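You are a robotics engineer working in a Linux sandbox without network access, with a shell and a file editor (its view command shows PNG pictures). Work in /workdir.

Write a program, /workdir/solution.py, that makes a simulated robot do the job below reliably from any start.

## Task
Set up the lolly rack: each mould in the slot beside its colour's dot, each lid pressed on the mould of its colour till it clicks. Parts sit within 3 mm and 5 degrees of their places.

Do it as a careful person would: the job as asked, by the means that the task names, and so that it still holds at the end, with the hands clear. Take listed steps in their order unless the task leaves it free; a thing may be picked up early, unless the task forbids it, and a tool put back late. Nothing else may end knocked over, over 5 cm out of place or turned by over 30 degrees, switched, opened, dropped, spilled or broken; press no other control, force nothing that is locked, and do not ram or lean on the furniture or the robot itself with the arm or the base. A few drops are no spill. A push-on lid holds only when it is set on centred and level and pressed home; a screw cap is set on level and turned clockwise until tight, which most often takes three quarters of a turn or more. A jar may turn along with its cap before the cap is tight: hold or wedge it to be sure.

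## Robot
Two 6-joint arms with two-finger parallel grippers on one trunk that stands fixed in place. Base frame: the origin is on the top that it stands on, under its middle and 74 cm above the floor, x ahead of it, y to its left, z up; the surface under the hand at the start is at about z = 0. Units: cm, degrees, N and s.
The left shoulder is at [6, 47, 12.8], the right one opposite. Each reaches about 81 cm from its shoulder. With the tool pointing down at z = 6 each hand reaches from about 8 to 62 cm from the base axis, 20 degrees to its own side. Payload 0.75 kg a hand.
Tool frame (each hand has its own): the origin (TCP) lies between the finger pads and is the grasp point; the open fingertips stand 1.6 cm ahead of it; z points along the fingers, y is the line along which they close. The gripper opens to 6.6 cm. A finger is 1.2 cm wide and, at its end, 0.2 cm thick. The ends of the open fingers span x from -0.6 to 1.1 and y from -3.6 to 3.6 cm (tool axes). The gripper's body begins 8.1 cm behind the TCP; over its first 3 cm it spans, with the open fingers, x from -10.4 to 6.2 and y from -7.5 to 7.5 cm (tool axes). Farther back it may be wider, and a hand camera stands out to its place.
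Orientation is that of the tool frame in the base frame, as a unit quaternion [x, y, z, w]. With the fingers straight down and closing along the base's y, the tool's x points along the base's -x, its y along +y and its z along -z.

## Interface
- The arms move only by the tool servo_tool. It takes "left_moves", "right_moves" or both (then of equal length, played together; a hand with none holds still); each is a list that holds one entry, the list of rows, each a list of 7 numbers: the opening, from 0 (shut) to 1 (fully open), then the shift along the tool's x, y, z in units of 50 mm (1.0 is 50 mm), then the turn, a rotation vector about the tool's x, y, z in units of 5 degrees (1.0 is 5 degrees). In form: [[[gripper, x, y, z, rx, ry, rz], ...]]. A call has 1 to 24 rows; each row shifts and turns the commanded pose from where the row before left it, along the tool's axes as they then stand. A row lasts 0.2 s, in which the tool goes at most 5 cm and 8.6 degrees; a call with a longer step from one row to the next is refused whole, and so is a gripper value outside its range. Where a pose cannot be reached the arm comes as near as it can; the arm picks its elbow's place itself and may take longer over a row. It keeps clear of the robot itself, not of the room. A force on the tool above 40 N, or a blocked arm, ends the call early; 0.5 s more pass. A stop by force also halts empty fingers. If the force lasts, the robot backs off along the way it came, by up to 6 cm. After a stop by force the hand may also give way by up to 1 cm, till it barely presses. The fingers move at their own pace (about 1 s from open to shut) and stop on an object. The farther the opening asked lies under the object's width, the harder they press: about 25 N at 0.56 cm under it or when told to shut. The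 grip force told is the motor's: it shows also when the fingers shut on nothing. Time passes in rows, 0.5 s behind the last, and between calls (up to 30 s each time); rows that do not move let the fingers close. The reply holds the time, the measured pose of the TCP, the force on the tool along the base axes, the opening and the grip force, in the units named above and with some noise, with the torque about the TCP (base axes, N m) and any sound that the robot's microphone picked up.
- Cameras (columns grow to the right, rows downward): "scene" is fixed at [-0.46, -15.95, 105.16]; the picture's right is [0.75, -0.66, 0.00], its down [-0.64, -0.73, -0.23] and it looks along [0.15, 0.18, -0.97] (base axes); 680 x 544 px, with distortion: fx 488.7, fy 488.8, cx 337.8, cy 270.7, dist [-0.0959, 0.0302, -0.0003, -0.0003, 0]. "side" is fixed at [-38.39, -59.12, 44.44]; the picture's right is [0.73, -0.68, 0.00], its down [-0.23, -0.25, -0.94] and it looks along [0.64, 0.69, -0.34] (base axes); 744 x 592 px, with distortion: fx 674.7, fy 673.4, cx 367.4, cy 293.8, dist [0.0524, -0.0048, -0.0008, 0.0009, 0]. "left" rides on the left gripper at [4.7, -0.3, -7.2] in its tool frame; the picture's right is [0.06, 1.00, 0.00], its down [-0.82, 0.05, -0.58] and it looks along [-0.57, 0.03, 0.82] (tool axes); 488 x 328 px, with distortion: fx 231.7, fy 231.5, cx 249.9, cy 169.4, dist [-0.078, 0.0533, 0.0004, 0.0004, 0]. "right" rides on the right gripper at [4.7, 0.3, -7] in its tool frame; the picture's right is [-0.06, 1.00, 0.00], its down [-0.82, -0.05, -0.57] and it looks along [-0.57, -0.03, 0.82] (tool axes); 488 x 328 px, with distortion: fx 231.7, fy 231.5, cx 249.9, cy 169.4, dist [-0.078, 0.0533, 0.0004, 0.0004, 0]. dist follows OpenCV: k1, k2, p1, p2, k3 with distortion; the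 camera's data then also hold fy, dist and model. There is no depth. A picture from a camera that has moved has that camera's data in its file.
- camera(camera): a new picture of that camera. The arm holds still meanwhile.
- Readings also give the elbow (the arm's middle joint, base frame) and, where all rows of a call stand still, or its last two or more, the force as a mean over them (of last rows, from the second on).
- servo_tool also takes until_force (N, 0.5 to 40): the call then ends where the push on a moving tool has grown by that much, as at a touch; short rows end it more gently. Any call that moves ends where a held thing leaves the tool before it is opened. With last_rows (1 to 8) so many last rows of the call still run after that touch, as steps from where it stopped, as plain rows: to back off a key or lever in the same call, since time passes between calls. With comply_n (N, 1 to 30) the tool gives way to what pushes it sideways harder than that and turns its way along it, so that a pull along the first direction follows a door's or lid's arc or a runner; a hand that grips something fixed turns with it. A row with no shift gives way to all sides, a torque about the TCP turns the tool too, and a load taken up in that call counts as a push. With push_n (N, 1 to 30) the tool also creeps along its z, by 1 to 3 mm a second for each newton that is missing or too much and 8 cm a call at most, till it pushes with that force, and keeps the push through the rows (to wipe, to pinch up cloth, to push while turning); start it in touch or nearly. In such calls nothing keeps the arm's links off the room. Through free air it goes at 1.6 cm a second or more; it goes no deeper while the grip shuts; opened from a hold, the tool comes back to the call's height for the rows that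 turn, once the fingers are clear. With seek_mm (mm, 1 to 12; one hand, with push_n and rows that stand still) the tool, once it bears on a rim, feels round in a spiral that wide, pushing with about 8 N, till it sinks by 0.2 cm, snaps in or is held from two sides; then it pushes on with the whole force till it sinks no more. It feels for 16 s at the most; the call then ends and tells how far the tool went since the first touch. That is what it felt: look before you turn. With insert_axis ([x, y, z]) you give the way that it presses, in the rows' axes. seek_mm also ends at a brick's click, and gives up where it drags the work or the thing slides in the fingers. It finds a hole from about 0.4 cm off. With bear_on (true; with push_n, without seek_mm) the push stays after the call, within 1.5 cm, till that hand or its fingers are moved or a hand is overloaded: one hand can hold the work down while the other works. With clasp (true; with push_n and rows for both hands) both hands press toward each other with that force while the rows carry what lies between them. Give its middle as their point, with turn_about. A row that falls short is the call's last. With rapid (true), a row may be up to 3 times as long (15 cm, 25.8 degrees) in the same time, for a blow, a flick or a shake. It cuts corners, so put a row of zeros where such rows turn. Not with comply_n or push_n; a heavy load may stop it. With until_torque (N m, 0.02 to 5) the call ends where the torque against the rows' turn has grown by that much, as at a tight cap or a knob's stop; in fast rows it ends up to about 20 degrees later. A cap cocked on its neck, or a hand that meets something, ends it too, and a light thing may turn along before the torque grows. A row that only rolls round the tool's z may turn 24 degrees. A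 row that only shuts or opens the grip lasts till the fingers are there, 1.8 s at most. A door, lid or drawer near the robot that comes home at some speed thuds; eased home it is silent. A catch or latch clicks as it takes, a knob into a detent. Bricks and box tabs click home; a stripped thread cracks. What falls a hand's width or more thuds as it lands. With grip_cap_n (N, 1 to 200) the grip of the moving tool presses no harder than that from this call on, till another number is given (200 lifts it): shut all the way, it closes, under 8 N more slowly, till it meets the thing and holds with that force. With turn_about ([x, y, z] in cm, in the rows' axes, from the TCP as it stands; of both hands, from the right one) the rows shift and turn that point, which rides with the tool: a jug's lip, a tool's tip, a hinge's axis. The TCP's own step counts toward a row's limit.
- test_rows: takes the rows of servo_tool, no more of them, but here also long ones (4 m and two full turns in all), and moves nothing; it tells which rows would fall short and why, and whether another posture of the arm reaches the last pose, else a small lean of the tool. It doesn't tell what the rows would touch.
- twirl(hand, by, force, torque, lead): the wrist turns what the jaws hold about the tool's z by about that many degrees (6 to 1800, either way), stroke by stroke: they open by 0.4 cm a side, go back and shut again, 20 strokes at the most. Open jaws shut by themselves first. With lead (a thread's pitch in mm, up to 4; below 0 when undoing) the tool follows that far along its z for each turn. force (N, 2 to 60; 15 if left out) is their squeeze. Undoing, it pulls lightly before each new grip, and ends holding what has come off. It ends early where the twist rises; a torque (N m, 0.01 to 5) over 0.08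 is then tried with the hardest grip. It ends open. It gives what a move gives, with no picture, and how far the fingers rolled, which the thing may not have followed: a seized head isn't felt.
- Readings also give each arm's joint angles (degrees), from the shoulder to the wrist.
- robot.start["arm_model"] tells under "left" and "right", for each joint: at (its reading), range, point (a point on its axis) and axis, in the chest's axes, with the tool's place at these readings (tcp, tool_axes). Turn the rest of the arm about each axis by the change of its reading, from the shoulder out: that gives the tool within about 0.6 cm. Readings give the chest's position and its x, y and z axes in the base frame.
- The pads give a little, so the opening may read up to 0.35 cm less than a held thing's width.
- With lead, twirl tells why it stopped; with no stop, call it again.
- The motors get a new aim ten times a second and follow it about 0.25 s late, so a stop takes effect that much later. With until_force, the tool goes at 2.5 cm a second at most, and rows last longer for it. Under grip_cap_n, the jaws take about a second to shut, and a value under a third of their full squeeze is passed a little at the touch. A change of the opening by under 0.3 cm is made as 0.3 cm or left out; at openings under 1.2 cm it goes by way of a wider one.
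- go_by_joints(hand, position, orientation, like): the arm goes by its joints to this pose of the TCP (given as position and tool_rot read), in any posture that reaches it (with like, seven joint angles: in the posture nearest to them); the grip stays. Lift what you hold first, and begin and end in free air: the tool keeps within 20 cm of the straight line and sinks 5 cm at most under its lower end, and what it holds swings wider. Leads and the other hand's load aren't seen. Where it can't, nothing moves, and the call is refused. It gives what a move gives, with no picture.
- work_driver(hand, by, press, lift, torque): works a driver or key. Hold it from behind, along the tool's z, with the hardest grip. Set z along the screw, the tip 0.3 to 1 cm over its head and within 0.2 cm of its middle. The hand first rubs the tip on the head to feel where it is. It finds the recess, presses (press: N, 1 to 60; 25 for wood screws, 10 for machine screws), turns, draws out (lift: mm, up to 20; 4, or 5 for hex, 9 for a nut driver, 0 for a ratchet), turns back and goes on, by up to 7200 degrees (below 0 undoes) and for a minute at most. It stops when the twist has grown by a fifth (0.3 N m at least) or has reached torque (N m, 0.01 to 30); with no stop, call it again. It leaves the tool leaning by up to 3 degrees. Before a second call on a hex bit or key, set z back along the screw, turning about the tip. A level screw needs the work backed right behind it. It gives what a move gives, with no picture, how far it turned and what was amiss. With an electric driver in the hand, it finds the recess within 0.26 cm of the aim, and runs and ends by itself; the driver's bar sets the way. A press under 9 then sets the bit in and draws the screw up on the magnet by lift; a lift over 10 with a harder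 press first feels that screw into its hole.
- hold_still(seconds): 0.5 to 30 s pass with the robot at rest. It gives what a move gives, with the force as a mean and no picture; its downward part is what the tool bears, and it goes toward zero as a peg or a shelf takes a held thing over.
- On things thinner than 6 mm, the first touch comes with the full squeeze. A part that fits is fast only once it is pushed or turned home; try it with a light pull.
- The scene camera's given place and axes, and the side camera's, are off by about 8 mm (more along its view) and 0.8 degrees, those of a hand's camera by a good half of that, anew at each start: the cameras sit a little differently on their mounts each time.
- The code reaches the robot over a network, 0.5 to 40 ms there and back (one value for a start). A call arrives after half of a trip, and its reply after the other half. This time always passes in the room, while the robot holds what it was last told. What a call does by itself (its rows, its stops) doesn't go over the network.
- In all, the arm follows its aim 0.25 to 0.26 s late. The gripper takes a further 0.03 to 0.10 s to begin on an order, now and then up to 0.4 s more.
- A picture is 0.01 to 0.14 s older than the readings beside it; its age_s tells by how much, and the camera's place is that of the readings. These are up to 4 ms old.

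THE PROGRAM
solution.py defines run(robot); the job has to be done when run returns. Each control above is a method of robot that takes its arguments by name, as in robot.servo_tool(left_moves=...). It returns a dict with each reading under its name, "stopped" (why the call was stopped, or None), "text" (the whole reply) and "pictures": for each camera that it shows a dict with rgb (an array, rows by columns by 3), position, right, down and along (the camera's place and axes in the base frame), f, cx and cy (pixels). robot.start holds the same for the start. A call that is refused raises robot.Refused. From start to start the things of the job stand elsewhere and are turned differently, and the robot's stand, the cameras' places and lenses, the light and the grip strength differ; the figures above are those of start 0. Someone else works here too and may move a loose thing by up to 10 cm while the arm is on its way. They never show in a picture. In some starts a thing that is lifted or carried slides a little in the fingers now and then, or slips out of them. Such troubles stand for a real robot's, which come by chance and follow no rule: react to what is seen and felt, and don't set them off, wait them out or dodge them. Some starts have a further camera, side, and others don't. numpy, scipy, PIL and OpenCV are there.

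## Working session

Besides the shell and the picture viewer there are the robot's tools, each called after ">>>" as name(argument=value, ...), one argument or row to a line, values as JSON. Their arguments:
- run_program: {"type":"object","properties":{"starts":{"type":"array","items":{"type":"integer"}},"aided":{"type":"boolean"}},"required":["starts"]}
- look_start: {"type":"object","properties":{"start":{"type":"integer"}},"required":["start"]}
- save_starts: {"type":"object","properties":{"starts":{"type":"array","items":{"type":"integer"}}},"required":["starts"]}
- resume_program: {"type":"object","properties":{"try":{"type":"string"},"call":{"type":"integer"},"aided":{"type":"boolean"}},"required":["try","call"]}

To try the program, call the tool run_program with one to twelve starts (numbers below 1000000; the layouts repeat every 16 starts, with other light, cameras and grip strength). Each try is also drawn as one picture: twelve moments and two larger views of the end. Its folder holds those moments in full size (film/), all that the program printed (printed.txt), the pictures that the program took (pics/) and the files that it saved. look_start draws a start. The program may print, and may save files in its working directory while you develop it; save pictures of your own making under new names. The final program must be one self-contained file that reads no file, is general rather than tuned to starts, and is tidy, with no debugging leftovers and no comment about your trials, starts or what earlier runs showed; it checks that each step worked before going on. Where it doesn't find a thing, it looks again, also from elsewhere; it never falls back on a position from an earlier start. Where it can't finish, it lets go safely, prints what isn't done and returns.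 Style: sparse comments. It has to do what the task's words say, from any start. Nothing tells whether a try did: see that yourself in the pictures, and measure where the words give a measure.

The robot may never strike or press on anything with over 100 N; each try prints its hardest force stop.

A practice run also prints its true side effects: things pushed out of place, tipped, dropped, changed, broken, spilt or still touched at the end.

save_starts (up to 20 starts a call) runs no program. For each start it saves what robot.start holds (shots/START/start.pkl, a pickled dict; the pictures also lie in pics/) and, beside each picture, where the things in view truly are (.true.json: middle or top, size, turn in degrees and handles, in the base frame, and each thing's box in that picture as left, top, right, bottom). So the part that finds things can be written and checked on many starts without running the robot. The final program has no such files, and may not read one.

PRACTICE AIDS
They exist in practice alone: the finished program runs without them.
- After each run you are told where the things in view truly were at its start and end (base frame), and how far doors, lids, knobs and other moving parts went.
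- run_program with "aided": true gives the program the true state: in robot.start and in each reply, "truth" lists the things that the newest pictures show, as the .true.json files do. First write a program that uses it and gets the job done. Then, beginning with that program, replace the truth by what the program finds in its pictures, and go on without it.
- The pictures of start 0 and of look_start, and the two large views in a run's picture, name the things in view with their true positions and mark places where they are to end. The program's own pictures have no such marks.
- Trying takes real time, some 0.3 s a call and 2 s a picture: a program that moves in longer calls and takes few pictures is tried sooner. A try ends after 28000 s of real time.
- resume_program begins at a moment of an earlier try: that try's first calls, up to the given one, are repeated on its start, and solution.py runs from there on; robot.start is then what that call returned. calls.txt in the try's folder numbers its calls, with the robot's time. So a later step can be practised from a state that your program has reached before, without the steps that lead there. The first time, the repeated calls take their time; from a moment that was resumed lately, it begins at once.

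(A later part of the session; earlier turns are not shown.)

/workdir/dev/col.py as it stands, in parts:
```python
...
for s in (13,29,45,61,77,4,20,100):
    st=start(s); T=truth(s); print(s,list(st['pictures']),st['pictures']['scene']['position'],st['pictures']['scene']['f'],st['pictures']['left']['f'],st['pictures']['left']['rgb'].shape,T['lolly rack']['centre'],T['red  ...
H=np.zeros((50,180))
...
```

View /workdir/dev/a.png

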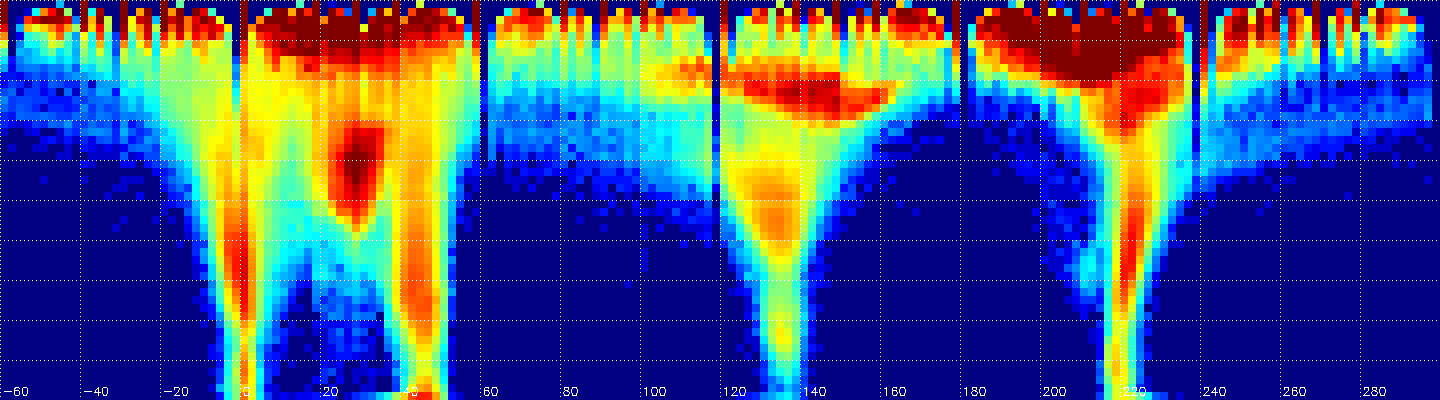

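```bash
cd /workdir; cat > src/geo.py <<'E'
import heapq
import itertools
import math

import cv2
import numpy as np
from scipy.spatial.transform import Rotation

X, Y, Z = np.eye(3)
HANDS = ("left", "right")


# Poses are 4 x 4 matrices in cm; small changes are six numbers: a shift and a rotation vector.

def unit(v):
    v = np.asarray(v, float)
    return v / max(np.linalg.norm(v), 1e-12)


def rot(vec):
    return cv2.Rodrigues(np.asarray(vec, float).reshape(3, 1))[0]


def rotvec(R):
    return Rotation.from_matrix(R).as_rotvec()


def turn(axis, degrees):
    return rot(unit(axis) * math.radians(degrees))


def between(a, b):
    return math.degrees(math.acos(min(1.0, max(-1.0, float(unit(a) @ unit(b))))))


def pose(R=None, p=(0, 0, 0)):
    T = np.eye(4)
    if R is not None:
        T[:3, :3] = R
    T[:3, 3] = p
    return T


def inv(T):
    return pose(T[:3, :3].T, -T[:3, :3].T @ T[:3, 3])


def apply(T, pts):
    return np.asarray(pts, float) @ T[:3, :3].T + T[:3, 3]


def shifted(T, v):
    return pose(T[:3, :3], T[:3, 3] + v)


def nudged(T, d):
    """T shifted by d[:3] and turned about its own origin by d[3:], both in the outer frame."""
    return pose(rot(d[3:]) @ T[:3, :3], T[:3, 3] + d[:3])


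def offset(A, B):
    """The d with nudged(A, d) == B."""
    return np.concatenate([B[:3, 3] - A[:3, 3], rotvec(B[:3, :3] @ A[:3, :3].T)])


def gap(A, B):
    """Distance in cm and angle in degrees between two poses."""
    d = offset(A, B)
    return float(np.linalg.norm(d[:3])), math.degrees(np.linalg.norm(d[3:]))


def flat(x, y, yaw, z=0.0):
    return pose(turn(Z, yaw), (x, y, z))


def yaw_of(T):
    return math.degrees(math.atan2(T[1, 0], T[0, 0]))


def spread(shift, degrees, R=np.eye(3)):
    """Covariance of a pose from its deviations along and about the axes R."""
    both = np.kron(np.eye(2), R)
    sigma = np.concatenate([np.broadcast_to(shift, 3), np.radians(np.broadcast_to(degrees, 3))])
    return both @ np.diag(sigma ** 2) @ both.T


def ramp(v, low, high):
    return np.clip((v - low) / (high - low), 0, 1)


def tool_pose(reply, hand):
    return pose(Rotation.from_quat(reply[hand + "_tool_rot"]).as_matrix(), reply[hand + "_position"])


def pointing(p, yaw, tilt=0.0, lean=0.0):
    """A tool pose with the fingers down, tipped toward the camera's heading (yaw) and leaned sideways."""
    return pose(turn(Z, yaw) @ turn(Y, -tilt) @ np.diag([-1.0, 1, -1]) @ turn(X, lean), p)


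class Kinematics:
    """A six-joint arm with a spherical wrist. Joints, in degrees: heading, upper arm from the upright,
    elbow, forearm roll, wrist bend, tool spin. Only elbow-up postures with a bent wrist are used."""

    def __init__(self, model, chest):
        at, limits = np.array(model["at"]), np.array(model["range"])
        points = apply(chest, model["point"])
        self.shoulder, elbow, wrist = points[1], points[3], points[5]
        self.upper = np.linalg.norm(elbow - self.shoulder)
        self.fore = np.linalg.norm(wrist - elbow)
        self.hand = np.linalg.norm(apply(chest, model["tcp"]) - wrist)
        out = np.cross(chest[:3, :3] @ model["axis"][1], Z)
        upper, fore = (math.degrees(math.atan2(v @ out, v[2])) for v in (elbow - self.shoulder, wrist - elbow))
        self.limits = np.array([(-135, 135), limits[1] + upper - at[1], limits[3] + fore - upper - at[3],
                                (-140, 140), (14, limits[5][1]), limits[6]], float)

    def chain(self, q):
        """The tool's pose, and a point and the axis of each joint."""
        heading, upper, bow, roll, bend, spin = np.radians(q)
        c, s, fore = math.cos(heading), math.sin(heading), upper + bow
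        side = np.array([-s, c, 0.0])
        along = np.array([c * math.sin(fore), s * math.sin(fore), math.cos(fore)])
        under = np.array([c * math.cos(fore), s * math.cos(fore), -math.sin(fore)])
        elbow = self.shoulder + self.upper * np.array([c * math.sin(upper), s * math.sin(upper), math.cos(upper)])
        wrist = elbow + self.fore * along
        pin = side * math.cos(roll) - under * math.sin(roll)
        toward = under * math.cos(roll) + side * math.sin(roll)
        z = along * math.cos(bend) + toward * math.sin(bend)
        across = toward * math.cos(bend) - along * math.sin(bend)
        T = np.eye(4)
        T[:3, 0] = across * math.cos(spin) + pin * math.sin(spin)
        T[:3, 1] = pin * math.cos(spin) - across * math.sin(spin)
        T[:3, 2], T[:3, 3] = z, wrist + self.hand * z
        return T, np.array([self.shoulder, self.shoulder, elbow, wrist, wrist, wrist]), \
            np.array([Z, side, side, along, pin, z])

    def forward(self, q):
        return self.chain(q)[0]

    def jacobian(self, q):
        T, points, axes = self.chain(q)
        return np.vstack([np.cross(axes, T[:3, 3] - points).T, axes.T])

    def joints(self, T):
        """The posture for a tool pose, whatever the limits; stretched out where the pose is too far."""
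        z = T[:3, 2]
        w = T[:3, 3] - self.hand * z - self.shoulder
        d = min(max(math.sqrt(w @ w), 1.0), self.upper + self.fore - 1e-6)
        heading, line = math.atan2(w[1], w[0]), math.atan2(math.hypot(w[0], w[1]), w[2])
        upper = line - math.acos((self.upper ** 2 + d * d - self.fore ** 2) / (2 * self.upper * d))
        fore = line + math.acos((self.fore ** 2 + d * d - self.upper ** 2) / (2 * self.fore * d))
        c, s = math.cos(heading), math.sin(heading)
        side = np.array([-s, c, 0.0])
        along = np.array([c * math.sin(fore), s * math.sin(fore), math.cos(fore)])
        under = np.array([c * math.cos(fore), s * math.cos(fore), -math.sin(fore)])
        roll = math.atan2(z @ side, z @ under)
        pin = side * math.cos(roll) - under * math.sin(roll)
        bend = math.acos(min(1.0, max(-1.0, z @ along)))
        return np.degrees([heading, upper, fore - upper, roll, bend, math.atan2(pin @ T[:3, 0], pin @ T[:3, 1])])

    def room(self, q):
        """Degrees left to the nearest limit."""
        return float(min((q - self.limits[:, 0]).min(), (self.limits[:, 1] - q).min()))

    def solve(self, T, margin=6.0):
        q = self.joints(T)
        return q if self.room(q) >= margin else None


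def chest_pose(start):
    return pose(np.array(start["chest axes"]).T, start["chest position"])
E
cat > src/shapes.py <<'E'
from geo import *


# Shapes. A mould's origin is the middle of its mouth and a lid's the middle of its plate's underside,
# so the two coincide once the lid is home. The rack's origin is the middle of its top.

COLOURS = ("blue", "green", "yellow", "red")
RACK_TOP, HOLDER_TOP = 8.2, 6.8
MOULD_HEIGHT, COLLAR, PLUG, STICK_END, HANDLE_END = 8.8, 1.2, 0.6, 6.1, 4.8
QUADRANTS = ((1, 1), (-1, 1), (-1, -1), (1, -1))
SLOT, SLOT_HALF, DOT, DOT_RADIUS = (4.5, 3.0), (2.35, 1.25), (8.63, 3.0), 0.91


def ring(hx, hy, z, radius=0.0):
    """Corners of a rounded rectangle, counter-clockwise."""
    steps = np.radians([0, 30, 60, 90] if radius else [0])
    return np.array([(sx * (hx - radius) + radius * math.cos(k * math.pi / 2 + a),
                      sy * (hy - radius) + radius * math.sin(k * math.pi / 2 + a), z)
                     for k, (sx, sy) in enumerate(QUADRANTS) for a in steps])


def box(x, y, z):
    return np.array([x, y, z], float).T


def corners(b):
    return np.array(list(itertools.product(*b.T)))


def skin(b, step):
    """Points over the faces of a box."""
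    grid = np.array(list(itertools.product(*(np.linspace(lo, hi, 1 + math.ceil((hi - lo) / step)) for lo, hi in b.T))))
    return grid[(np.isclose(grid, b[0]) | np.isclose(grid, b[1])).any(1)]


class Shape:
    """Convex parts for the outline, and boxes around them for clearance."""

    def __init__(self, name, parts, mouth=None):
        self.name, self.mouth = name, mouth
        self.parts = [np.vstack(rings) for rings in parts]
        self.boxes = [np.array([p.min(0), p.max(0)]) for p in self.parts]
        self.vertices = np.vstack(self.parts)
        self.points = np.vstack([skin(b, 1.5) for b in self.boxes])
        self.middle = (self.vertices.min(0) + self.vertices.max(0)) / 2


def mould_shape(g):
    hc, rc, a1, b1, a0, b0, r, mx, my, mr, cx, cy, H = g
    return Shape("mould", [[ring(cx, cy, 0, rc), ring(cx, cy, -hc, rc)],
                           [ring(a1, b1, -hc, r), ring(a0, b0, -H, r)]], ring(mx, my, 0, mr))


def lid_shape(g):
    pt, pr, px, py, ph, sx, sy, se, hx, hy, hr, he, lx, ly = g
    return Shape("lid", [[ring(lx, ly, 0, pr), ring(lx, ly, pt, pr)],
                         [ring(hx, hy, pt, hr), ring(hx, hy, he - hr, hr), ring(hx - hr, hy - hr, he)],
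                         [ring(px, py, 0), ring(px, py, -ph)],
                         [ring(sx, sy, -ph), ring(sx, sy, -se + 0.35), ring(sx - 0.3, sy, -se)]])


MOULD = mould_shape([1.2, .5, 2.25, 1.15, 2.0, .9, .3, 2.15, .95, .3, 2.7, 1.45, 8.8])
LID = lid_shape([.5, .7, 2.05, .85, .6, .6, .15, 6.1, 1.0, .6, .25, 4.8, 2.85, 1.6])

RACK_BOXES = [box((-10.5, 10.5), (-6.5, 6.5), (-RACK_TOP, 0))]
HOLDER_BOXES = [box((-11.8, 11.8), (-4, 4), (-HOLDER_TOP, 0))]
HAND_BOXES = [box((-2.5, 2.5), (-7.5, 7.5), (-10, -7.3)), box((2.5, 6.2), (-1.2, 1.2), (-9.4, -7.1)),
              box((-11.7, -3), (-2.5, 2.5), (-13.9, -9.3)), box((-3.3, 3), (-3, 3), (-23, -10))]


def finger_parts(width, g=(0.6, -0.6, 0.2, 2.85, -2.85, 2.1, 0.3)):
    """Two convex parts for each finger: its tapered end and its root."""
    x1, x0, ty, bx1, bx0, by, iy = g
    knee = [(x, y, -4.5) for x in (bx0, bx1) for y in (iy, by)]
    end = np.array([(x, y, 1.6) for x in (x0, x1) for y in (0, ty)] + knee)
    root = np.array(knee + [(x, y, z) for x, z in ((-2.9, -5.2), (2.9, -5.2), (-2.2, -7.3), (2.2, -7.3)) for y in (0.3, 2.3)])
    return [(part + (0, width / 2, 0)) * (1, side, 1) for part in (end, root) for side in (1, -1)]
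E
cat > src/vision.py <<'E'
from shapes import *


# Pictures and the fitting of shapes to them.

TINTS = {"red": (0, 11, 17, 0.30, 0.50), "yellow": (47, 9, 13, 0.36, 0.56), "green": (132, 24, 36, 0.18, 0.36),
         "blue": (222, 14, 24, 0.25, 0.45), "wood": (27, 8, 12, 0.2, 0.32)}


def sample(image, uv):
    uv = np.asarray(uv, np.float32)
    return cv2.remap(image, uv[..., 0], uv[..., 1], cv2.INTER_LINEAR, borderMode=cv2.BORDER_REPLICATE)


class View:
    """A white-balanced picture with its camera's lens and pose, and the depth of what is known to stand in it."""

    def __init__(self, data):
        rgb = np.asarray(data["rgb"])[:, :, :3].astype(np.float32)
        self.height, self.width = rgb.shape[:2]
        some = rgb[::4, ::4].reshape(-1, 3)
        grey = some[(some.max(1) > 45) & (some.max(1) < 245) & (np.ptp(some, axis=1) < 0.3 * some.max(1))]
        if len(grey) > 200:
            rgb /= np.median(grey / grey.mean(1, keepdims=True), axis=0) ** np.float32(0.7)
        self.rgb = rgb
        self.hsv = cv2.cvtColor(cv2.GaussianBlur(rgb, (0, 0), 0.6), cv2.COLOR_RGB2HSV)
        self.tints = {}
        self.f = np.array([data["f"], data.get("fy", data["f"])], float)
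        self.c = np.array([data["cx"], data["cy"]], float)
        self.dist = np.array(data.get("dist", np.zeros(5)), float)
        u, _, vt = np.linalg.svd(np.array([data["right"], data["down"], data["along"]], float).T)
        self.given = pose(u @ vt, data["position"])
        self.T = self.given
        self.clear()

    def clear(self):
        self.depth = np.full((self.height, self.width), 1e4, np.float32)

    def tint(self, colour):
        """How surely each pixel has that colour, from 0 to 1."""
        if colour not in self.tints:
            hue, near, far, pale, full = TINTS[colour]
            h, s, v = cv2.split(self.hsv)
            self.tints[colour] = (ramp(np.abs((h - hue + 180) % 360 - 180), far, near) * ramp(s, pale, full)
                                  * ramp(s * v, 6, 13)).astype(np.float32)
        return self.tints[colour]

    def local(self, pts):
        return (pts - self.T[:3, 3]) @ self.T[:3, :3]

    def project(self, pts):
        cam = self.local(pts)
        n = cam[..., :2] / np.maximum(cam[..., 2:], 0.3)
        x, y = n[..., 0], n[..., 1]
        k1, k2, p1, p2, k3 = self.dist
        r2 = np.minimum(x * x + y * y, 1.9)
        gain = 1 + r2 * (k1 + r2 * (k2 + r2 * k3))
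        bent = n * gain[..., None]
        bent[..., 0] += 2 * p1 * x * y + p2 * (r2 + 2 * x * x)
        bent[..., 1] += 2 * p2 * x * y + p1 * (r2 + 2 * y * y)
        return bent * self.f + self.c

    def rays(self, uv):
        K = np.array([[self.f[0], 0, self.c[0]], [0, self.f[1], self.c[1]], [0, 0, 1]])
        n = cv2.undistortPoints(np.asarray(uv, float).reshape(-1, 1, 2), K, self.dist).reshape(-1, 2)
        return np.c_[n, np.ones(len(n))] @ self.T[:3, :3].T

    def on_plane(self, uv, z):
        d = self.rays(uv)
        return self.T[:3, 3] + d * ((z - self.T[2, 3]) / np.minimum(d[:, 2], -1e-3))[:, None]

    def within(self, uv, border=3):
        return ((uv > border) & (uv < np.array([self.width, self.height]) - 1 - border)).all(-1)

    def shows(self, pts):
        uv, depth = self.project(pts), self.local(pts)[:, 2]
        at = np.clip(np.rint(uv), 0, (self.width - 1, self.height - 1)).astype(int)
        return self.within(uv) & (depth > 1) & (self.depth[at[:, 1], at[:, 0]] > depth - 0.6)

    def cover(self, parts, grow=3, depth=None):
        """Marks convex parts as standing in the picture, each at the depth of its middle."""
        for part in parts:
            along = self.local(part)[:, 2]
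            if along.max() < 0.5:
                continue
            hull = cv2.convexHull(np.clip(self.project(part), -3000, 3000).astype(np.int32))
            mask = np.zeros(self.depth.shape, np.uint8)
            cv2.fillConvexPoly(mask, hull, 1)
            cv2.polylines(mask, [hull], True, 1, 2 * grow)
            np.minimum(self.depth, along.mean() if depth is None else depth, out=self.depth, where=mask > 0)

    def cover_box(self, T, b):
        """Marks a large box with its true depth."""
        grid = np.stack(np.meshgrid(np.arange(0, self.width, 2), np.arange(0, self.height, 2)), -1)
        if not hasattr(self, "fan"):
            self.fan = (self.rays(grid) @ self.T[:3, :3]).astype(np.float32)
        seen = inv(T) @ self.T
        d = self.fan @ seen[:3, :3].T.astype(np.float32) + np.float32(1e-9)
        t0, t1 = (b[0] - seen[:3, 3]) / d, (b[1] - seen[:3, 3]) / d
        near, far = np.minimum(t0, t1).max(1), np.maximum(t0, t1).min(1)
        depth = np.where((near < far) & (near > 0), near, 1e4).astype(np.float32).reshape(grid.shape[:2])
        wide = cv2.erode(depth, np.ones((5, 5), np.uint8))
        depth = cv2.resize(np.where(depth < 1e4, depth, wide), (self.width, self.height), interpolation=cv2.INTER_NEAREST)
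        np.minimum(self.depth, depth, out=self.depth)


def along_loop(view, loop, spacing):
    """Points along a closed line in space, their pixels and outward normals in the picture."""
    uv = view.project(loop)
    step = np.roll(uv, -1, 0) - uv
    length = np.minimum(np.linalg.norm(step, axis=1), 600) + 1e-9
    ends = np.cumsum(length)
    s = np.arange(spacing / 2, ends[-1], spacing)
    i = np.searchsorted(ends, s)
    t = 1 - (ends[i] - s) / length[i]
    far = np.maximum(view.local(loop)[:, 2], 0.3)
    t = t * far[i] / (t * far[i] + (1 - t) * np.roll(far, -1)[i])
    pts = loop[i] + t[:, None] * (np.roll(loop, -1, 0) - loop)[i]
    sense = np.sign(np.sum(uv[:, 0] * step[:, 1] - uv[:, 1] * step[:, 0]))
    normals = sense * step[i, ::-1] * (1, -1) / np.linalg.norm(step[i], axis=1, keepdims=True)
    return pts, view.project(pts), normals


def outline(view, parts, spacing):
    """Points on the silhouette of a union of convex parts."""
    loops = [p[cv2.convexHull(view.project(p).astype(np.float32), returnPoints=False)[:, 0]] for p in parts]
    hulls = [view.project(loop) for loop in loops]
    found = []
    for k, loop in enumerate(loops):
        pts, uv, normals = along_loop(view, loop, spacing)
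        keep = np.ones(len(pts), bool)
        for j, hull in enumerate(hulls):
            if j != k:
                edge, to = np.roll(hull, -1, 0) - hull, (uv + 2 * normals)[:, None] - hull
                side = edge[:, 0] * to[..., 1] - edge[:, 1] * to[..., 0]
                keep &= ~((side >= 0).all(1) | (side <= 0).all(1))
        found.append((pts[keep], uv[keep], normals[keep]))
    return [np.vstack(column) for column in zip(*found)]


def find_edges(view, image, pts, uv, normals, reach, least):
    """Looks along each normal for where the image falls. Gives the points that have such an edge, the normals,
    the edges' distances in pixels, their weights, and how many points were looked at."""
    keep = view.shows(pts) & view.within(uv, reach / 2 + 3)
    pts, uv, normals = pts[keep], uv[keep], normals[keep]
    if not len(pts):
        return pts, normals, np.zeros(0), np.zeros(0), 0
    t = np.arange(-reach - 3, reach + 3.1, 0.5)
    line = uv[:, None] + t[None, :, None] * normals[:, None]
    total = np.cumsum(sample(image, line), axis=1)
    k = np.arange(6, len(t) - 6)
    fall = (total[:, k - 1] - total[:, k - 5] - total[:, k + 4] + total[:, k]) / 4
    best = np.argmax(fall * (1 - 0.35 * np.abs(t[k]) / reach), axis=1)
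    rows = np.arange(len(pts))
    strength, best = fall[rows, best], best + 6
    colours = sample(view.rgb, line)
    near = colours[rows[:, None], best[:, None] + np.arange(-5, 6)]
    change = near[:, 0] + near[:, 1] - near[:, -1] - near[:, -2]
    slope = np.maximum(np.einsum("ijk,ik->ij", near[:, :-2] - near[:, 2:], change), 0) ** 2
    distance = t[best] + slope @ np.arange(-2, 2.1, 0.5) / (slope.sum(1) + 1e-6)
    good = strength > least
    return pts[good], normals[good], distance[good], np.minimum(strength[good] / (2 * least), 1), len(pts)


def joined(found):
    return [np.concatenate(column) for column in list(zip(*found))[:4]] + [sum(f[4] for f in found)]


def part_edges(shape, colour):
    def edges(view, T, reach):
        spacing = max(2.0, min(5.0, 0.25 * view.f[0] / max(view.local(T[:3, 3])[2], 1)))
        found = [find_edges(view, view.tint(colour), *outline(view, [apply(T, p) for p in shape.parts], spacing), reach, 0.25)]
        if shape.mouth is not None and spacing > 2.5 and reach <= 3 and between(T[:3, 2], view.T[:3, 3] - T[:3, 3]) < 60:
            pts, uv, normals = along_loop(view, apply(T, shape.mouth), spacing)
            found.append(find_edges(view, np.log(view.hsv[..., 2] + 5), pts, uv, -normals, reach, 0.15))
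        return joined(found)
    return edges


def rack_lines(view, T):
    """The rack top's edges with the normals pointing away from the white."""
    circle = ring(DOT_RADIUS, DOT_RADIUS, 0, DOT_RADIUS)
    loops = [(ring(10.5, 6.5, 0), 1, 1.0)]
    for sx, sy in QUADRANTS:
        loops += [(ring(*SLOT_HALF, 0) + (sx * SLOT[0], sy * SLOT[1], 0), -1, 1.0),
                  (circle + (sx * DOT[0], sy * DOT[1], 0), -1, 0.6)]
    spacing = max(2.5, min(8.0, 0.5 * view.f[0] / max(view.local(T[:3, 3])[2], 1)))
    found = []
    for loop, sense, share in loops:
        pts, uv, normals = along_loop(view, apply(T, loop), spacing * share)
        found.append((pts, uv, normals * sense))
    return [np.vstack(column) for column in zip(*found)]


def whiteness(view):
    return np.log(view.rgb.min(2) + 60)


def rack_edges(view, T, reach):
    return find_edges(view, whiteness(view), *rack_lines(view, T), reach, 0.06)


class Fit:
    """A fitted pose, what the pictures alone tell about it, and the share of its edges that were found."""

    def __init__(self, T, information, matched, looked):
        self.T, self.information, self.matched = T, information, matched
        self.share = matched / max(looked, 1)


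def fit(views, T, edges, prior, reaches=(8, 5, 3, 2, 2), expected=None):
    """Moves the pose T till the edges of its shape lie on those in the pictures."""
    expected, pull = T if expected is None else expected, np.linalg.inv(prior)
    for reach in reaches:
        rows, misses, weights, looked = [], [], [], 0
        for view in views:
            pts, normals, distance, weight, count = edges(view, T, reach)
            uv = view.project(pts)
            slope = np.stack([((view.project(pts + 0.01 * e) - uv) * normals).sum(1) / 0.01 for e in (X, Y, Z)], 1)
            rows.append(np.hstack([slope, np.cross(pts - T[:3, 3], slope)]))
            misses.append(distance)
            weights.append(weight * min(1.0, 40 / max(len(pts), 1)))
            looked += count
        J, miss, weight = np.vstack(rows), np.concatenate(misses), np.concatenate(weights)
        step, back = np.zeros(6), offset(T, expected)
        for scale in (reach, reach / 2, reach / 4, reach / 4):
            w = weight / (1 + ((miss - J @ step) / scale) ** 2) / 0.5 ** 2
            information = J.T @ (J * w[:, None])
            step = np.linalg.solve(information + pull, J.T @ (w * miss) + pull @ back)
        T = nudged(T, step)
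    return Fit(T, information, int((np.abs(miss - J @ step) < 1.0).sum()), looked)


def slid(view, T, image, lines, most, cap):
    """T moved across the view, by up to so many cm, to where its lines best meet falls of the image."""
    pts, uv, normals = lines
    scale = view.f[0] / max(view.local(pts.mean(0))[2], 3)
    pixels = min(most * scale, 70)
    stride = max(1.5, pixels / 14)
    steps = np.arange(-pixels, pixels + 0.1, stride)
    shifts = np.stack(np.meshgrid(steps, steps), -1).reshape(-1, 2)
    keep = np.flatnonzero(view.within(uv, -pixels) & (view.local(pts)[:, 2] > 1))
    keep = keep[::1 + len(keep) // 160]
    if len(keep) < 8:
        return T
    at, n = uv[keep] + shifts[:, None], normals[keep] * max(2.0, stride)
    free = view.within(at) & (sample(view.depth, at) > view.local(pts[keep])[:, 2] - 0.6)
    score = (np.clip(sample(image, at - n) - sample(image, at + n), -cap / 2, cap) * free).sum(1)
    best = shifts[np.argmax(score * (1 - 0.15 * np.linalg.norm(shifts, axis=1) / pixels))]
    return shifted(T, view.T[:3, :2] @ best / scale)


def fit_rack(view, T, prior, most):
    start = slid(view, T, whiteness(view), rack_lines(view, T), most, 0.4)
    return fit([view], start, rack_edges, prior, (10, 7, 5, 3, 2, 2), T)


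def fit_part(view, T, shape, colour, prior, most):
    lines = outline(view, [apply(T, p) for p in shape.parts], 3.0)
    start = slid(view, T, view.tint(colour), lines, most, 1.0)
    return fit([view], start, part_edges(shape, colour), prior, (10, 7, 5, 3, 2, 2), T)
E
cat > src/calib.py <<'E'
from vision import *


class Calibration:
    """A Kalman filter over what the readings leave out: each arm's joint offsets and sag, each camera's
    mount, and the place of the rack, which serves as the target."""

    JOINTS = np.radians([0.6, 1.0, 1.2, 2.2, 2.5, 2.2, 1.0, 1.0, 0.8])
    MOUNT = np.r_[[0.3] * 3, np.radians([0.3] * 3)]
    FIRST = {"left": 0, "right": 15, "scene": 30}
    RACK = slice(36, 39)

    def __init__(self, start):
        self.arms = {h: Kinematics(start["arm_model"][h], chest_pose(start)) for h in HANDS}
        self.mounts = {h: inv(tool_pose(start, h)) @ View(start["pictures"][h]).given for h in HANDS}
        scene = np.r_[0.6, 0.6, 1.0, np.radians([0.6] * 3)]
        self.x = np.zeros(39)
        self.P = np.diag(np.r_[self.JOINTS, self.MOUNT, self.JOINTS, self.MOUNT, scene, 3, 3, 0.1] ** 2)

    @property
    def rack(self):
        x, y, yaw = self.x[self.RACK]
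        return flat(x, y, math.degrees(yaw), RACK_TOP)

    def set_rack(self, T, sure=3.0):
        self.x[self.RACK] = T[0, 3], T[1, 3], math.radians(yaw_of(T))
        self.P[self.RACK, :] = self.P[:, self.RACK] = 0
        self.P[self.RACK, self.RACK] = np.diag([sure, sure, sure / 15]) ** 2

    def slack(self, hand, q, x):
        """True less read joint angles."""
        own = x[self.FIRST[hand]:][:9]
        T, points, axes = self.arms[hand].chain(q)
        lever = T[:3, 3] - 8 * T[:3, 2] - points
        weight = (lever[:, 0] * axes[:, 1] - lever[:, 1] * axes[:, 0]) / 40
        return np.degrees(own[:6] + weight * (0, own[6], own[7], own[8], own[8], 0))

    def true(self, hand, read, x=None):
        q = self.arms[hand].joints(read)
        return self.arms[hand].forward(q + self.slack(hand, q, self.x if x is None else x))

    def reading(self, hand, q):
        """The joint readings at which the arm truly has the posture q."""
        return q - self.slack(hand, q, self.x)

    def mount(self, hand, x=None):
        return nudged(self.mounts[hand], (self.x if x is None else x)[self.FIRST[hand] + 9:][:6])

    def camera(self, name, given, x=None):
        x = self.x if x is None else x
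        if name == "scene":
            return nudged(given, x[30:36])
        return self.true(name, given @ inv(self.mounts[name]), x) @ self.mount(name, x)

    def slopes(self, name, predict, rack=True):
        H, now = np.zeros((6, len(self.x))), predict(self.x)
        first = self.FIRST[name]
        for i in list(range(first, first + (6 if name == "scene" else 15))) + [36, 37, 38] * rack:
            H[:, i] = offset(now, predict(self.x + 1e-4 * np.eye(len(self.x))[i])) / 1e-4
        return H

    def rack_slopes(self, name, view):
        def predict(x):
            return view.T @ inv(self.camera(name, view.given, x)) @ flat(x[36], x[37], math.degrees(x[38]), RACK_TOP)
        return predict(self.x), self.slopes(name, predict)

    def rack_spread(self, name, view):
        """How far from its believed place the rack may appear in that view."""
        H = self.rack_slopes(name, view)[1]
        return H @ self.P @ H.T + spread(0.15, 0.3)

    def update(self, H, miss, noise, gate=40.0):
        S = H @ self.P @ H.T + noise
        if miss @ np.linalg.solve(S, miss) > gate:
            return False
        K = self.P @ H.T @ np.linalg.inv(S)
        self.x = self.x + K @ miss
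        self.P = self.P - K @ S @ K.T
        return True

    def see_rack(self, name, view, found):
        expected, H = self.rack_slopes(name, view)
        noise = np.linalg.inv(found.information + np.linalg.inv(spread(5, 20))) + spread(0.1, 0.2)
        return self.update(H, offset(expected, found.T), noise)

    def see_fingers(self, hand, tool_in_camera, noise):
        def predict(x):
            return self.mount(hand) @ inv(self.mount(hand, x))
        return self.update(self.slopes(hand, predict, False), offset(np.eye(4), self.mount(hand) @ tool_in_camera), noise)
E
cat > dev/dv.py <<'E'
import sys,pickle; sys.path[:0]=['/workdir/src','/workdir/dev']
from calib import *
from scipy import optimize
np.set_printoptions(suppress=True,linewidth=220,precision=2)
def true_pose(t):
    c=np.array(t['centre'],float); n=t['name']
    if n=='lolly rack': return flat(c[0],c[1],t['yaw'],8.2)
    if n=='lid holder': return flat(c[0],c[1],t['yaw']+90,6.8)
    R=turn(Z,t['yaw'])@turn(X,t['tilt']); sh=MOULD if 'mould' in n else LID
    return pose(R,c-R@sh.middle)
def calibrate(L,quiet=True,sel=lambda e:True):
    C=Calibration(L['start']); t=[t for t in L['start']['truth'] if t['name']=='lolly rack'][0]; C.set_rack(true_pose(t),.05); C.P[38,38]=np.radians(.3)**2
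    for e in L['log']:
        h=e['cam']
        if h not in HANDS or not sel(e): continue
        v=View(e['pic']); v.T=C.camera(h,v.given); tool=v.T@inv(C.mount(h))
        v.cover([apply(tool,p) for p in finger_parts(e['read'][h+'_grip_width'])],12,0)
        S=C.rack_spread(h,v); f=fit_rack(v,C.rack,S*4,3*math.sqrt(S[0,0]+S[1,1])); d=offset(C.rack,f.T)
        ok=f.matched>60 and f.share>.5 and C.see_rack(h,v,f)
        if not quiet: print(h,e['tag'].ljust(24),f.matched,round(f.share,2),d[:3],np.degrees(d[3:]),ok)
    return C
def draw(v,items,k=2):
    im=cv2.resize(np.clip(v.rgb*1.3,0,255).astype(np.uint8),None,fx=k,fy=k,interpolation=cv2.INTER_CUBIC)
    for parts in items:
        pts,uv,n=parts if isinstance(parts,tuple) else outline(v,parts,3)
        for p,s in zip(uv,v.shows(pts)):
            if abs(p).max()<2000: cv2.circle(im,tuple(((p+.5)*k-.5).round().astype(int)),0 if k<2 else 1,(255,0,255) if s else (0,255,255),-1)
    return im
def sheet(ims,cols,f='dev/a.png'):
    h=max(i.shape[0] for i in ims);w=max(i.shape[1] for i in ims); W=np.zeros((h*((len(ims)+cols-1)//cols),w*cols,3),np.uint8)
    for i,im in enumerate(ims): W[i//cols*h:i//cols*h+im.shape[0],i%cols*w:i%cols*w+im.shape[1]]=im
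    cv2.imwrite(f,W[...,::-1])
if __name__=='__main__':
    import time
    for r in sys.argv[1:]:
        t=time.time(); L=pickle.load(open(r+'/log.pkl','rb')); C=calibrate(L,False,lambda e:'rack' in e['tag'] or e['tag'][0] in '0-48'); print(time.time()-t)
        k=C.arms['left']; print(k.limits.ravel(), gap(k.forward(k.joints(tool_pose(L['start'],'left'))),tool_pose(L['start'],'left')),k.joints(tool_pose(L['start'],'left')))
        for h in HANDS: x=C.x[C.FIRST[h]:][:15]; s=np.sqrt(np.diag(C.P))[C.FIRST[h]:][:15]; print(np.degrees(x[:9]),x[9:12],np.degrees(x[12:]),s[9:12])
E
python3 dev/dv.py runs/003_start11 runs/004_start3
```

```text
left 0,0,0,20                 267 0.95 [ 0.76  0.66 -0.12] [ 1.4  -0.6  -0.88] True
left 0,0,0,14                 213 0.95 [0.06 0.03 0.02] [0.25 0.25 0.15] True
left 0,0,0,20                 259 0.95 [0.02 0.09 0.1 ] [ 0.21 -0.01  0.1 ] True
left 40,0,0,18                268 0.99 [-0.25  0.01  0.04] [0.29 0.31 0.08] True
left 80,0,0,18                246 0.94 [-0.11 -0.11  0.08] [ 0.34 -0.09  0.09] True
left 40,0,0,18                265 0.97 [0.03 0.01 0.02] [0.3 0.1 0. ] True
left 0,0,0,18                 244 0.93 [ 0.    0.03 -0.06] [ 0.03  0.03 -0.09] True
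left -40,0,0,18               285 0.98 [0.01 0.01 0.  ] [ 0.47 -0.46  0.03] True
left -80,0,0,18               276 0.96 [ 0.03 -0.09  0.08] [ 0.1  -0.51 -0.08] True
left 0,20,0,18                244 0.94 [-0.    0.02 -0.19] [0.24 0.07 0.03] True
left 0,40,15,16               229 0.94 [-0.17 -0.15 -0.09] [ 0.02  0.12 -0.13] True
left 0,20,25,18               231 0.97 [-0.17 -0.07 -0.1 ] [ 0.1   0.14 -0.09] True
left 0,20,-25,18              226 0.84 [0.1  0.07 0.07] [ 0.17 -0.24  0.15] True
left 0,0,0,18                 257 0.97 [ 0.02 -0.01  0.  ] [0.01 0.21 0.03] True
right 0,0,0,14                 230 0.91 [ 0.46 -0.72 -0.29] [-1.98 -1.75 -2.11] True
right 0,0,0,18                 260 0.94 [ 0.04 -0.01  0.01] [-0.11 -0.1  -0.11] True
right 0,20,0,18                248 0.91 [ 0.05  0.18 -0.2 ] [-0.1  -0.05  0.12] True
right 0,40,15,16               207 0.88 [ 0.06  0.33 -0.04] [0.39 0.1  0.22] True
right 0,20,25,18               202 0.79 [ 0.04 -0.04 -0.02] [-0.16  0.05 -0.19] True
right 0,20,-25,18              240 0.93 [-0.07 -0.04 -0.12] [-0.37  0.3   0.08] True
right 0,0,0,18                 258 0.96 [ 0.04 -0.02  0.01] [-0.19 -0.03  0.06] True
1.983410358428955
[-135.    135.    -92.78   81.22   -9.22  166.78 -140.    140.     14.    126.   -175.    175.  ] (9.565974336450906e-15, 1.0820857841916839e-14) [-51.45  25.99  56.34   0.02  98.24 -51.34]
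[ 0.17 -0.94  1.   -1.28 -0.66 -0.96  0.46 -0.82  0.41] [ 0.13 -0.31  0.14] [ 0.16 -0.51  0.01] [0.07 0.07 0.09]
[-0.6  -0.85  0.3   2.66 -0.95 -2.2   0.64 -0.15 -0.08] [ 0.07 -0.23 -0.33] [ 0.17 -0.29 -0.02] [0.11 0.15 0.1 ]
left rack 0,10,0,16           228 0.92 [-0.64 -1.44  0.48] [-3.2   0.15 -0.49] True
left rack 60,0,0,16           257 0.95 [-0.35  0.15 -0.27] [-0.47  0.02  0.22] True
left rack 0,40,15,16          208 0.89 [0.05 0.29 0.02] [ 0.31 -0.45  0.25] True
left rack 0,20,25,18          253 0.95 [ 0.02  0.13 -0.16] [ 0.02 -0.14 -0.03] True
left rack 0,20,-25,18         187 0.87 [-0.17 -0.18  0.09] [-0.13  0.07  0.15] True
left rack -70,10,0,16         265 0.97 [-0.11  0.16 -0.09] [-0.19 -0.1  -0.08] True
left rack 0,10,0,12           179 0.9 [ 0.04  0.01 -0.05] [-0.11 -0.41  0.14] True
right rack 0,10,0,16           211 0.87 [-0.39  0.79  0.95] [ 1.47 -0.31  2.58] True
right rack 0,40,15,16          204 0.89 [-0.42 -0.3  -0.05] [-0.56  0.02  0.18] True
right rack 0,20,25,18          189 0.82 [-0.08 -0.05 -0.04] [-0.43  0.38 -0.13] True
right rack 0,20,-25,18         252 0.93 [ 0.19  0.05 -0.01] [ 0.46  0.09 -0.39] True
right rack 0,10,0,12           174 0.87 [ 0.06  0.01 -0.06] [-0.08 -0.19 -0.07] True
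1.1664280891418457
[-135.    135.    -92.77   81.23   -9.24  166.76 -140.    140.     14.    126.   -175.    175.  ] (1.6663704229186144e-14, 4.080511241647211e-15) [-39.42  13.92  72.35   0.06  94.38 -39.41]
[ 0.67  1.37 -1.02  1.28  3.13  0.45 -0.63  0.22 -0.41] [-0.21 -0.19 -0.01] [ 0.09 -0.1   0.02] [0.08 0.08 0.09]
[-0.08  0.5  -0.14 -0.8   1.23  2.59 -0.19  0.14  0.28] [0.   0.09 0.54] [-0.2   0.11  0.04] [0.13 0.15 0.11]
```

```bash
cd /workdir; sed -i 's/                                (-140, 140), (14, limits\[5\]\[1\]), limits\[6\]\], float)/&\n        self.limits[2, 0] = 6/' src/geo.py; cat > dev/sh1.py <<'E'
from dv import *
L=pickle.load(open('runs/004_start3/log.pkl','rb')); C=calibrate(L,True,lambda e:'rack' in e['tag'])
TT={t['name']:true_pose(t) for t in L['start']['truth']}
def views(name):
    V=[]
    for e in L['log']:
        if not e['tag'].startswith(name): continue
        h=e['cam']; v=View(e['pic']); v.T=C.camera(h,v.given); tool=v.T@inv(C.mount(h))
        v.cover([apply(tool,p) for p in finger_parts(6.6)],6,0)
        for n,T in TT.items():
            if n!=name and ('mould' in n or n.endswith('lid')): v.cover([apply(T,p) for p in (MOULD if 'mould' in n else LID).parts],8)
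        v.cover_box(TT['lid holder'],HOLDER_BOXES[0]); V.append(v)
    return V
ims=[]
for names,mk,g,sig in((['green mould'],mould_shape,[1.2,.5,2.25,1.15,2.0,.9,.3,2.15,.95,.3,2.7,1.45,8.8],[1]*10+[.03,.03,.03]),(['yellow lid','blue lid'],lid_shape,[.5,.7,2.05,.85,.6,.6,.15,6.1,1.0,.6,.25,4.8,2.85,1.6],[1]*12+[.03,.03])):
    g0=np.array(g); g=g0.copy(); obs=[]
    for n in names:
        for v in views(n): obs.append([v,n,fit_part(v,TT[n],mk(g),n.split()[0],spread(.5,.7),1.5).T])
    for it in range(6):
        M=[]
        for o in obs:
            v,n,T=o; sh=mk(g); E=part_edges(sh,n.split()[0]); o[2]=T=fit([v],T,E,spread(.3,.4),(3,2),TT[n]).T
            pts,nn,d,w,_=E(v,T,3); P=apply(inv(T),pts)
            allv=lambda s:np.vstack([s.vertices]+([s.mouth] if s.mouth is not None else []))
            V=allv(sh); pid=np.concatenate([np.full(len(p),i) for i,p in enumerate(sh.parts)]+([np.full(16,9)] if sh.mouth is not None else []))
            I,J=np.nonzero((pid[:,None]==pid[None])&(np.arange(len(V))[:,None]<np.arange(len(V))))
            e=V[J]-V[I]; t=np.clip(((P[:,None]-V[I])*e).sum(2)/((e*e).sum(1)+1e-9),0,1); k=np.linalg.norm(V[I]+t[...,None]*e-P[:,None],axis=2).argmin(1)
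            M.append((I[k],J[k],t[np.arange(len(k)),k],v.project(pts)+d[:,None]*nn,nn))
        def res(x):
            V=allv(mk(x[:len(g)])); R=[]
            for i,((v,n,T),(a,b,t,E,nn)) in enumerate(zip(obs,M)):
                Ti=nudged(T,x[len(g)+6*i:][:6]); R.append(((v.project(apply(Ti,V[a]+t[:,None]*(V[b]-V[a])))-E)*nn).sum(1)); R.append(offset(TT[n],Ti)/np.r_[.3,.3,.2,.007,.007,.012])
            return np.r_[np.concatenate(R),(x[:len(g)]-g0)/sig*3]
        r=optimize.least_squares(res,np.r_[g,np.zeros(6*len(obs))],loss='cauchy',f_scale=.7,max_nfev=6); g=r.x[:len(g)]
        for i,o in enumerate(obs): o[2]=nudged(o[2],r.x[len(g)+6*i:][:6])
        print(g,np.median(np.abs(r.fun)))
    for v,n,T in obs:
        d=offset(TT[n],T); print(n,d[:3],np.degrees(d[3:])); ims.append(draw(v,[[apply(T,p) for p in mk(g).parts]])[:340,300:700])
sheet(ims[:16],4)
E
python3 dev/sh1.py
```

```text
[1.18 0.31 2.27 1.15 1.95 1.04 0.32 2.13 1.15 0.52 2.68 1.43 8.8 ] 0.3808412655018443
[1.18 0.68 2.33 1.14 1.99 1.1  0.42 2.15 1.12 0.52 2.71 1.43 8.8 ] 0.2397910776528538
[1.2  0.67 2.37 1.14 2.02 1.1  0.53 2.13 1.11 0.51 2.69 1.41 8.8 ] 0.19718218643336072
[1.21 0.67 2.38 1.15 2.06 1.1  0.56 2.13 1.11 0.51 2.7  1.42 8.8 ] 0.20131890148096032
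[1.21 0.67 2.36 1.16 2.06 1.11 0.55 2.13 1.11 0.51 2.7  1.42 8.8 ] 0.18456162107710947
[1.2  0.67 2.34 1.16 2.05 1.1  0.52 2.13 1.11 0.51 2.7  1.42 8.8 ] 0.191313786634082
green mould [-0.32  0.11 -0.1 ] [-0.15  0.01  0.36]
green mould [-0.39  0.06  0.02] [-0.64  0.04 -0.06]
green mould [-0.29  0.03 -0.04] [ 0.14 -0.14  0.54]
green mould [ 0.24 -0.72 -0.27] [ 0.03 -0.04 -0.02]
green mould [-0.24  0.15 -0.11] [0.   0.15 0.37]
green mould [-0.45 -0.01 -0.04] [-0.37  0.13  0.13]
[0.39 0.76 2.13 0.98 0.51 0.56 0.14 6.   0.97 0.56 0.25 4.77 2.89 1.6 ] 0.2544223206237728
[0.38 0.74 2.3  1.19 0.37 0.56 0.15 6.   0.98 0.56 0.27 4.79 2.89 1.6 ] 0.24505954241955785
[0.39 0.75 2.42 1.26 0.31 0.56 0.15 5.99 0.98 0.57 0.29 4.81 2.89 1.6 ] 0.24330904603586503
[0.39 0.75 2.59 1.39 0.2  0.56 0.15 5.99 0.99 0.57 0.29 4.81 2.89 1.6 ] 0.2593502126746635
[0.39 0.74 2.63 1.41 0.2  0.56 0.15 6.   0.99 0.57 0.31 4.82 2.89 1.6 ] 0.2784987486509031
[0.39 0.75 2.73 1.48 0.13 0.56 0.15 5.99 0.99 0.57 0.31 4.81 2.89 1.6 ] 0.27068758397635506
yellow lid [-0.29 -0.18  0.16] [-0.05  0.71  0.05]
yellow lid [-0.1  -0.06  0.13] [0.06 0.02 0.07]
yellow lid [-0.43 -0.11  0.05] [-0.03  0.11 -0.03]
yellow lid [-0.34 -0.19  0.03] [-0.03 -0.07 -0.1 ]
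yellow lid [-0.35 -0.12  0.04] [-0.15 -0.04  0.08]
yellow lid [-0.12 -0.2   0.01] [-0.02 -0.13  0.09]
blue lid [-0.23 -0.04 -0.12] [ 0.04 -0.23 -0.3 ]
blue lid [-0.17  0.08 -0.07] [-0.19 -0.45  0.42]
blue lid [-0.25 -0.06 -0.29] [0.98 0.6  0.82]
blue lid [ 0.25  0.22 -0.27] [-1.63  0.13 -1.01]
blue lid [ 0.07 -0.17 -0.24] [ 1.47 -0.02  1.83]
blue lid [-0.19  0.02 -0.19] [-0.1  -0.17  0.04]
```

View /workdir/dev/a.png

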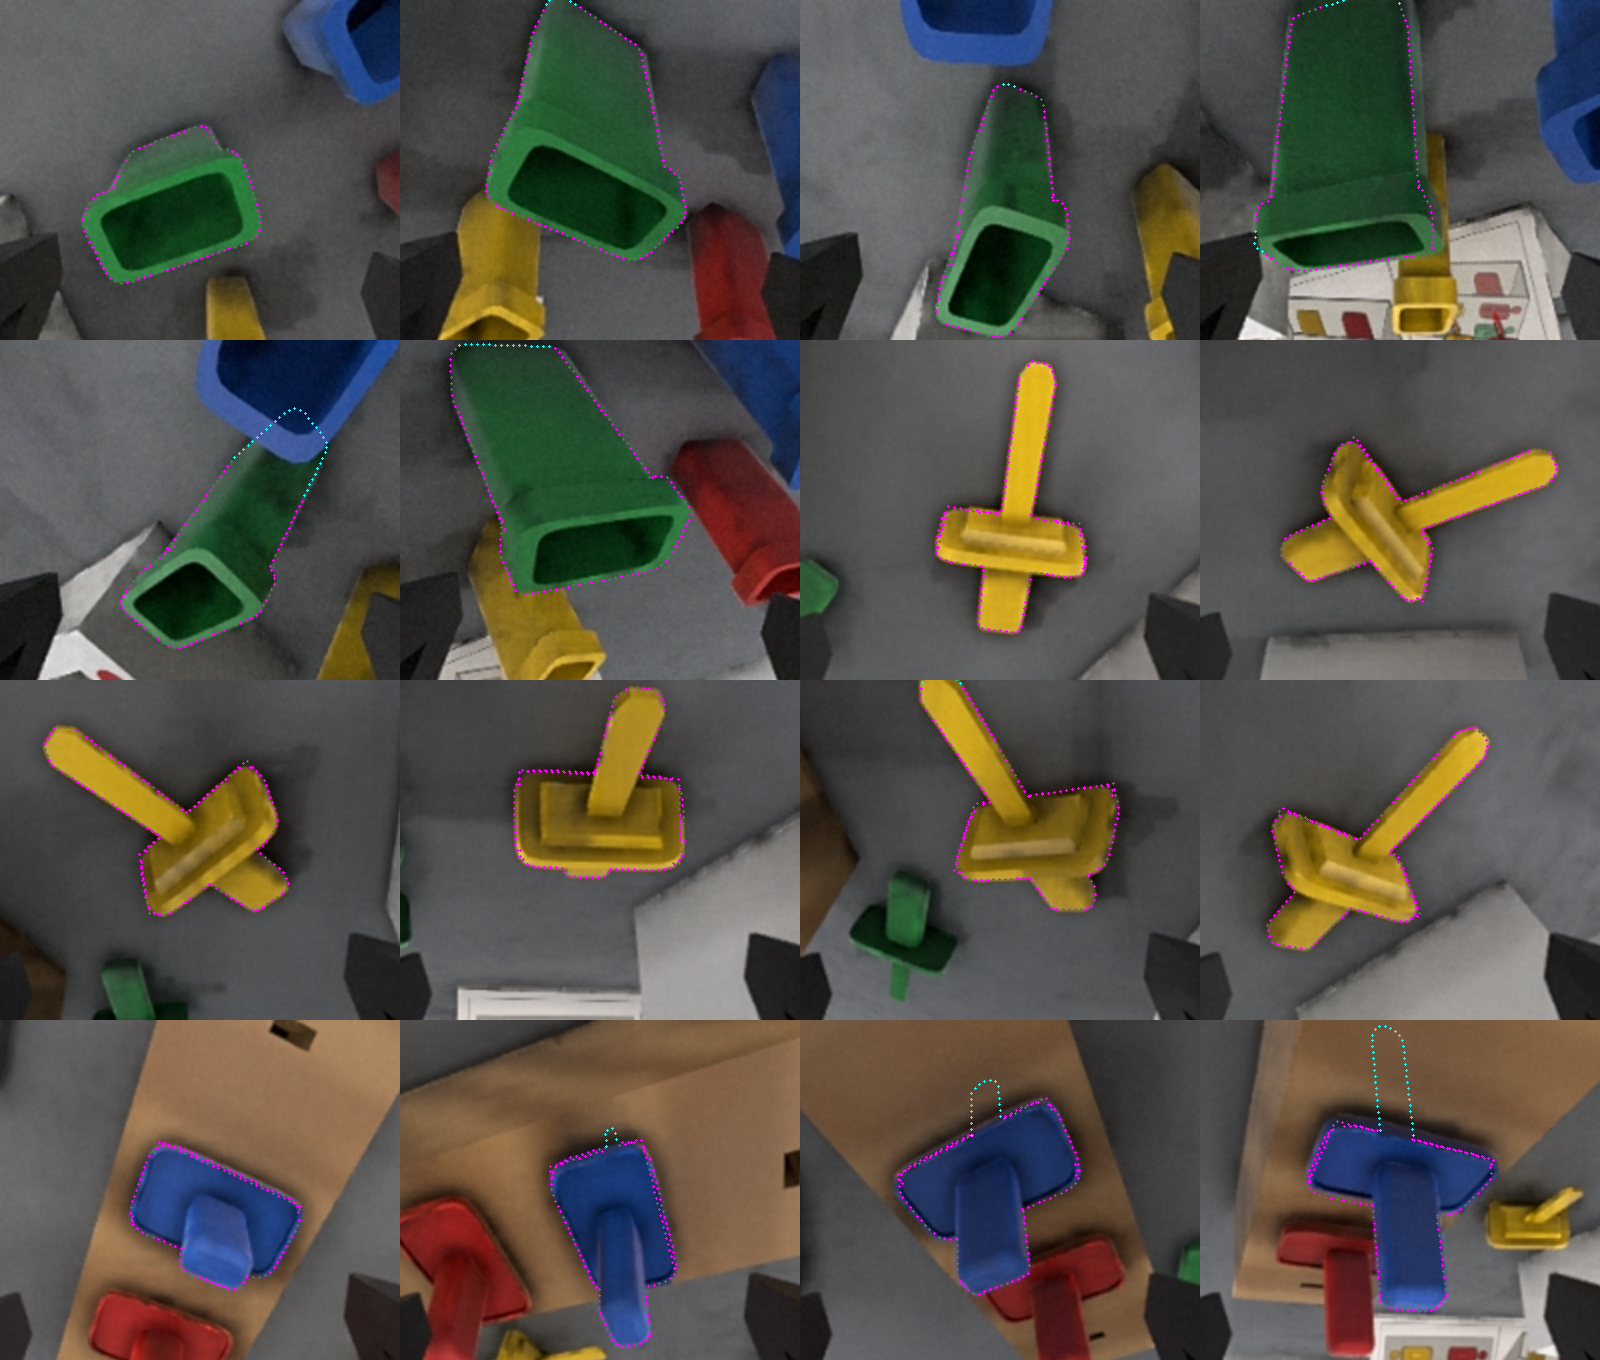

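```bash
cd /workdir; cat > dev/sh2.py <<'E'
exec(open('dev/sh1.py').read().split('ims=[]')[0])
M=mould_shape([1.2,.67,2.3,1.15,2.05,1.05,.5,2.13,1.0,.4,2.7,1.45,8.8]); Ld=lid_shape([.5,.75,2.05,.85,.6,.56,.15,6.1,1.0,.58,.28,4.8,2.85,1.6])
def rect(v,T,ax,c,w,h):
    a,b=np.meshgrid(np.arange(-w,w,.0143),np.arange(h[1],h[0],-.0143)); P=np.zeros(a.shape+(3,)); o=[i for i in range(3) if i!=ax]; P[...,o[0]]=a;P[...,o[1]]=b;P[...,ax]=c
    uv=v.project(apply(T,P)).astype(np.float32); im=np.clip(cv2.remap(v.rgb,uv[...,0],uv[...,1],cv2.INTER_CUBIC)*1.5,0,255).astype(np.uint8)
    for x in np.arange(-3,3.1,.5): im[::7,int(round((x+w)/.0143))]=(255,0,255)
    for y in np.arange(h[0]+.5,h[1],.5): im[int(round((h[1]-y)/.0143)),::7]=(255,0,255)
    return im
ims=[]
V=views('green mould')
for i in(0,1,4):
    T=fit_part(V[i],TT['green mould'],M,'green',spread(.5,.7),1.).T; ims.append(rect(V[i],T,2,0,3.5,(-2,2)))
V=views('yellow lid')
for i in(3,4,5):
    T=fit_part(V[i],TT['yellow lid'],Ld,'yellow',spread(.5,.7),1.).T; ims.append(rect(V[i],T,2,-.6,3.5,(-2,2)))
for i in(0,1,2):
    T=fit_part(V[i],TT['yellow lid'],Ld,'yellow',spread(.5,.7),1.).T; ims.append(rect(V[i],T,1,.9,3.5,(-2,2)))
sheet(ims,3)
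E
python3 dev/sh2.py
```

```text
(no output)
```

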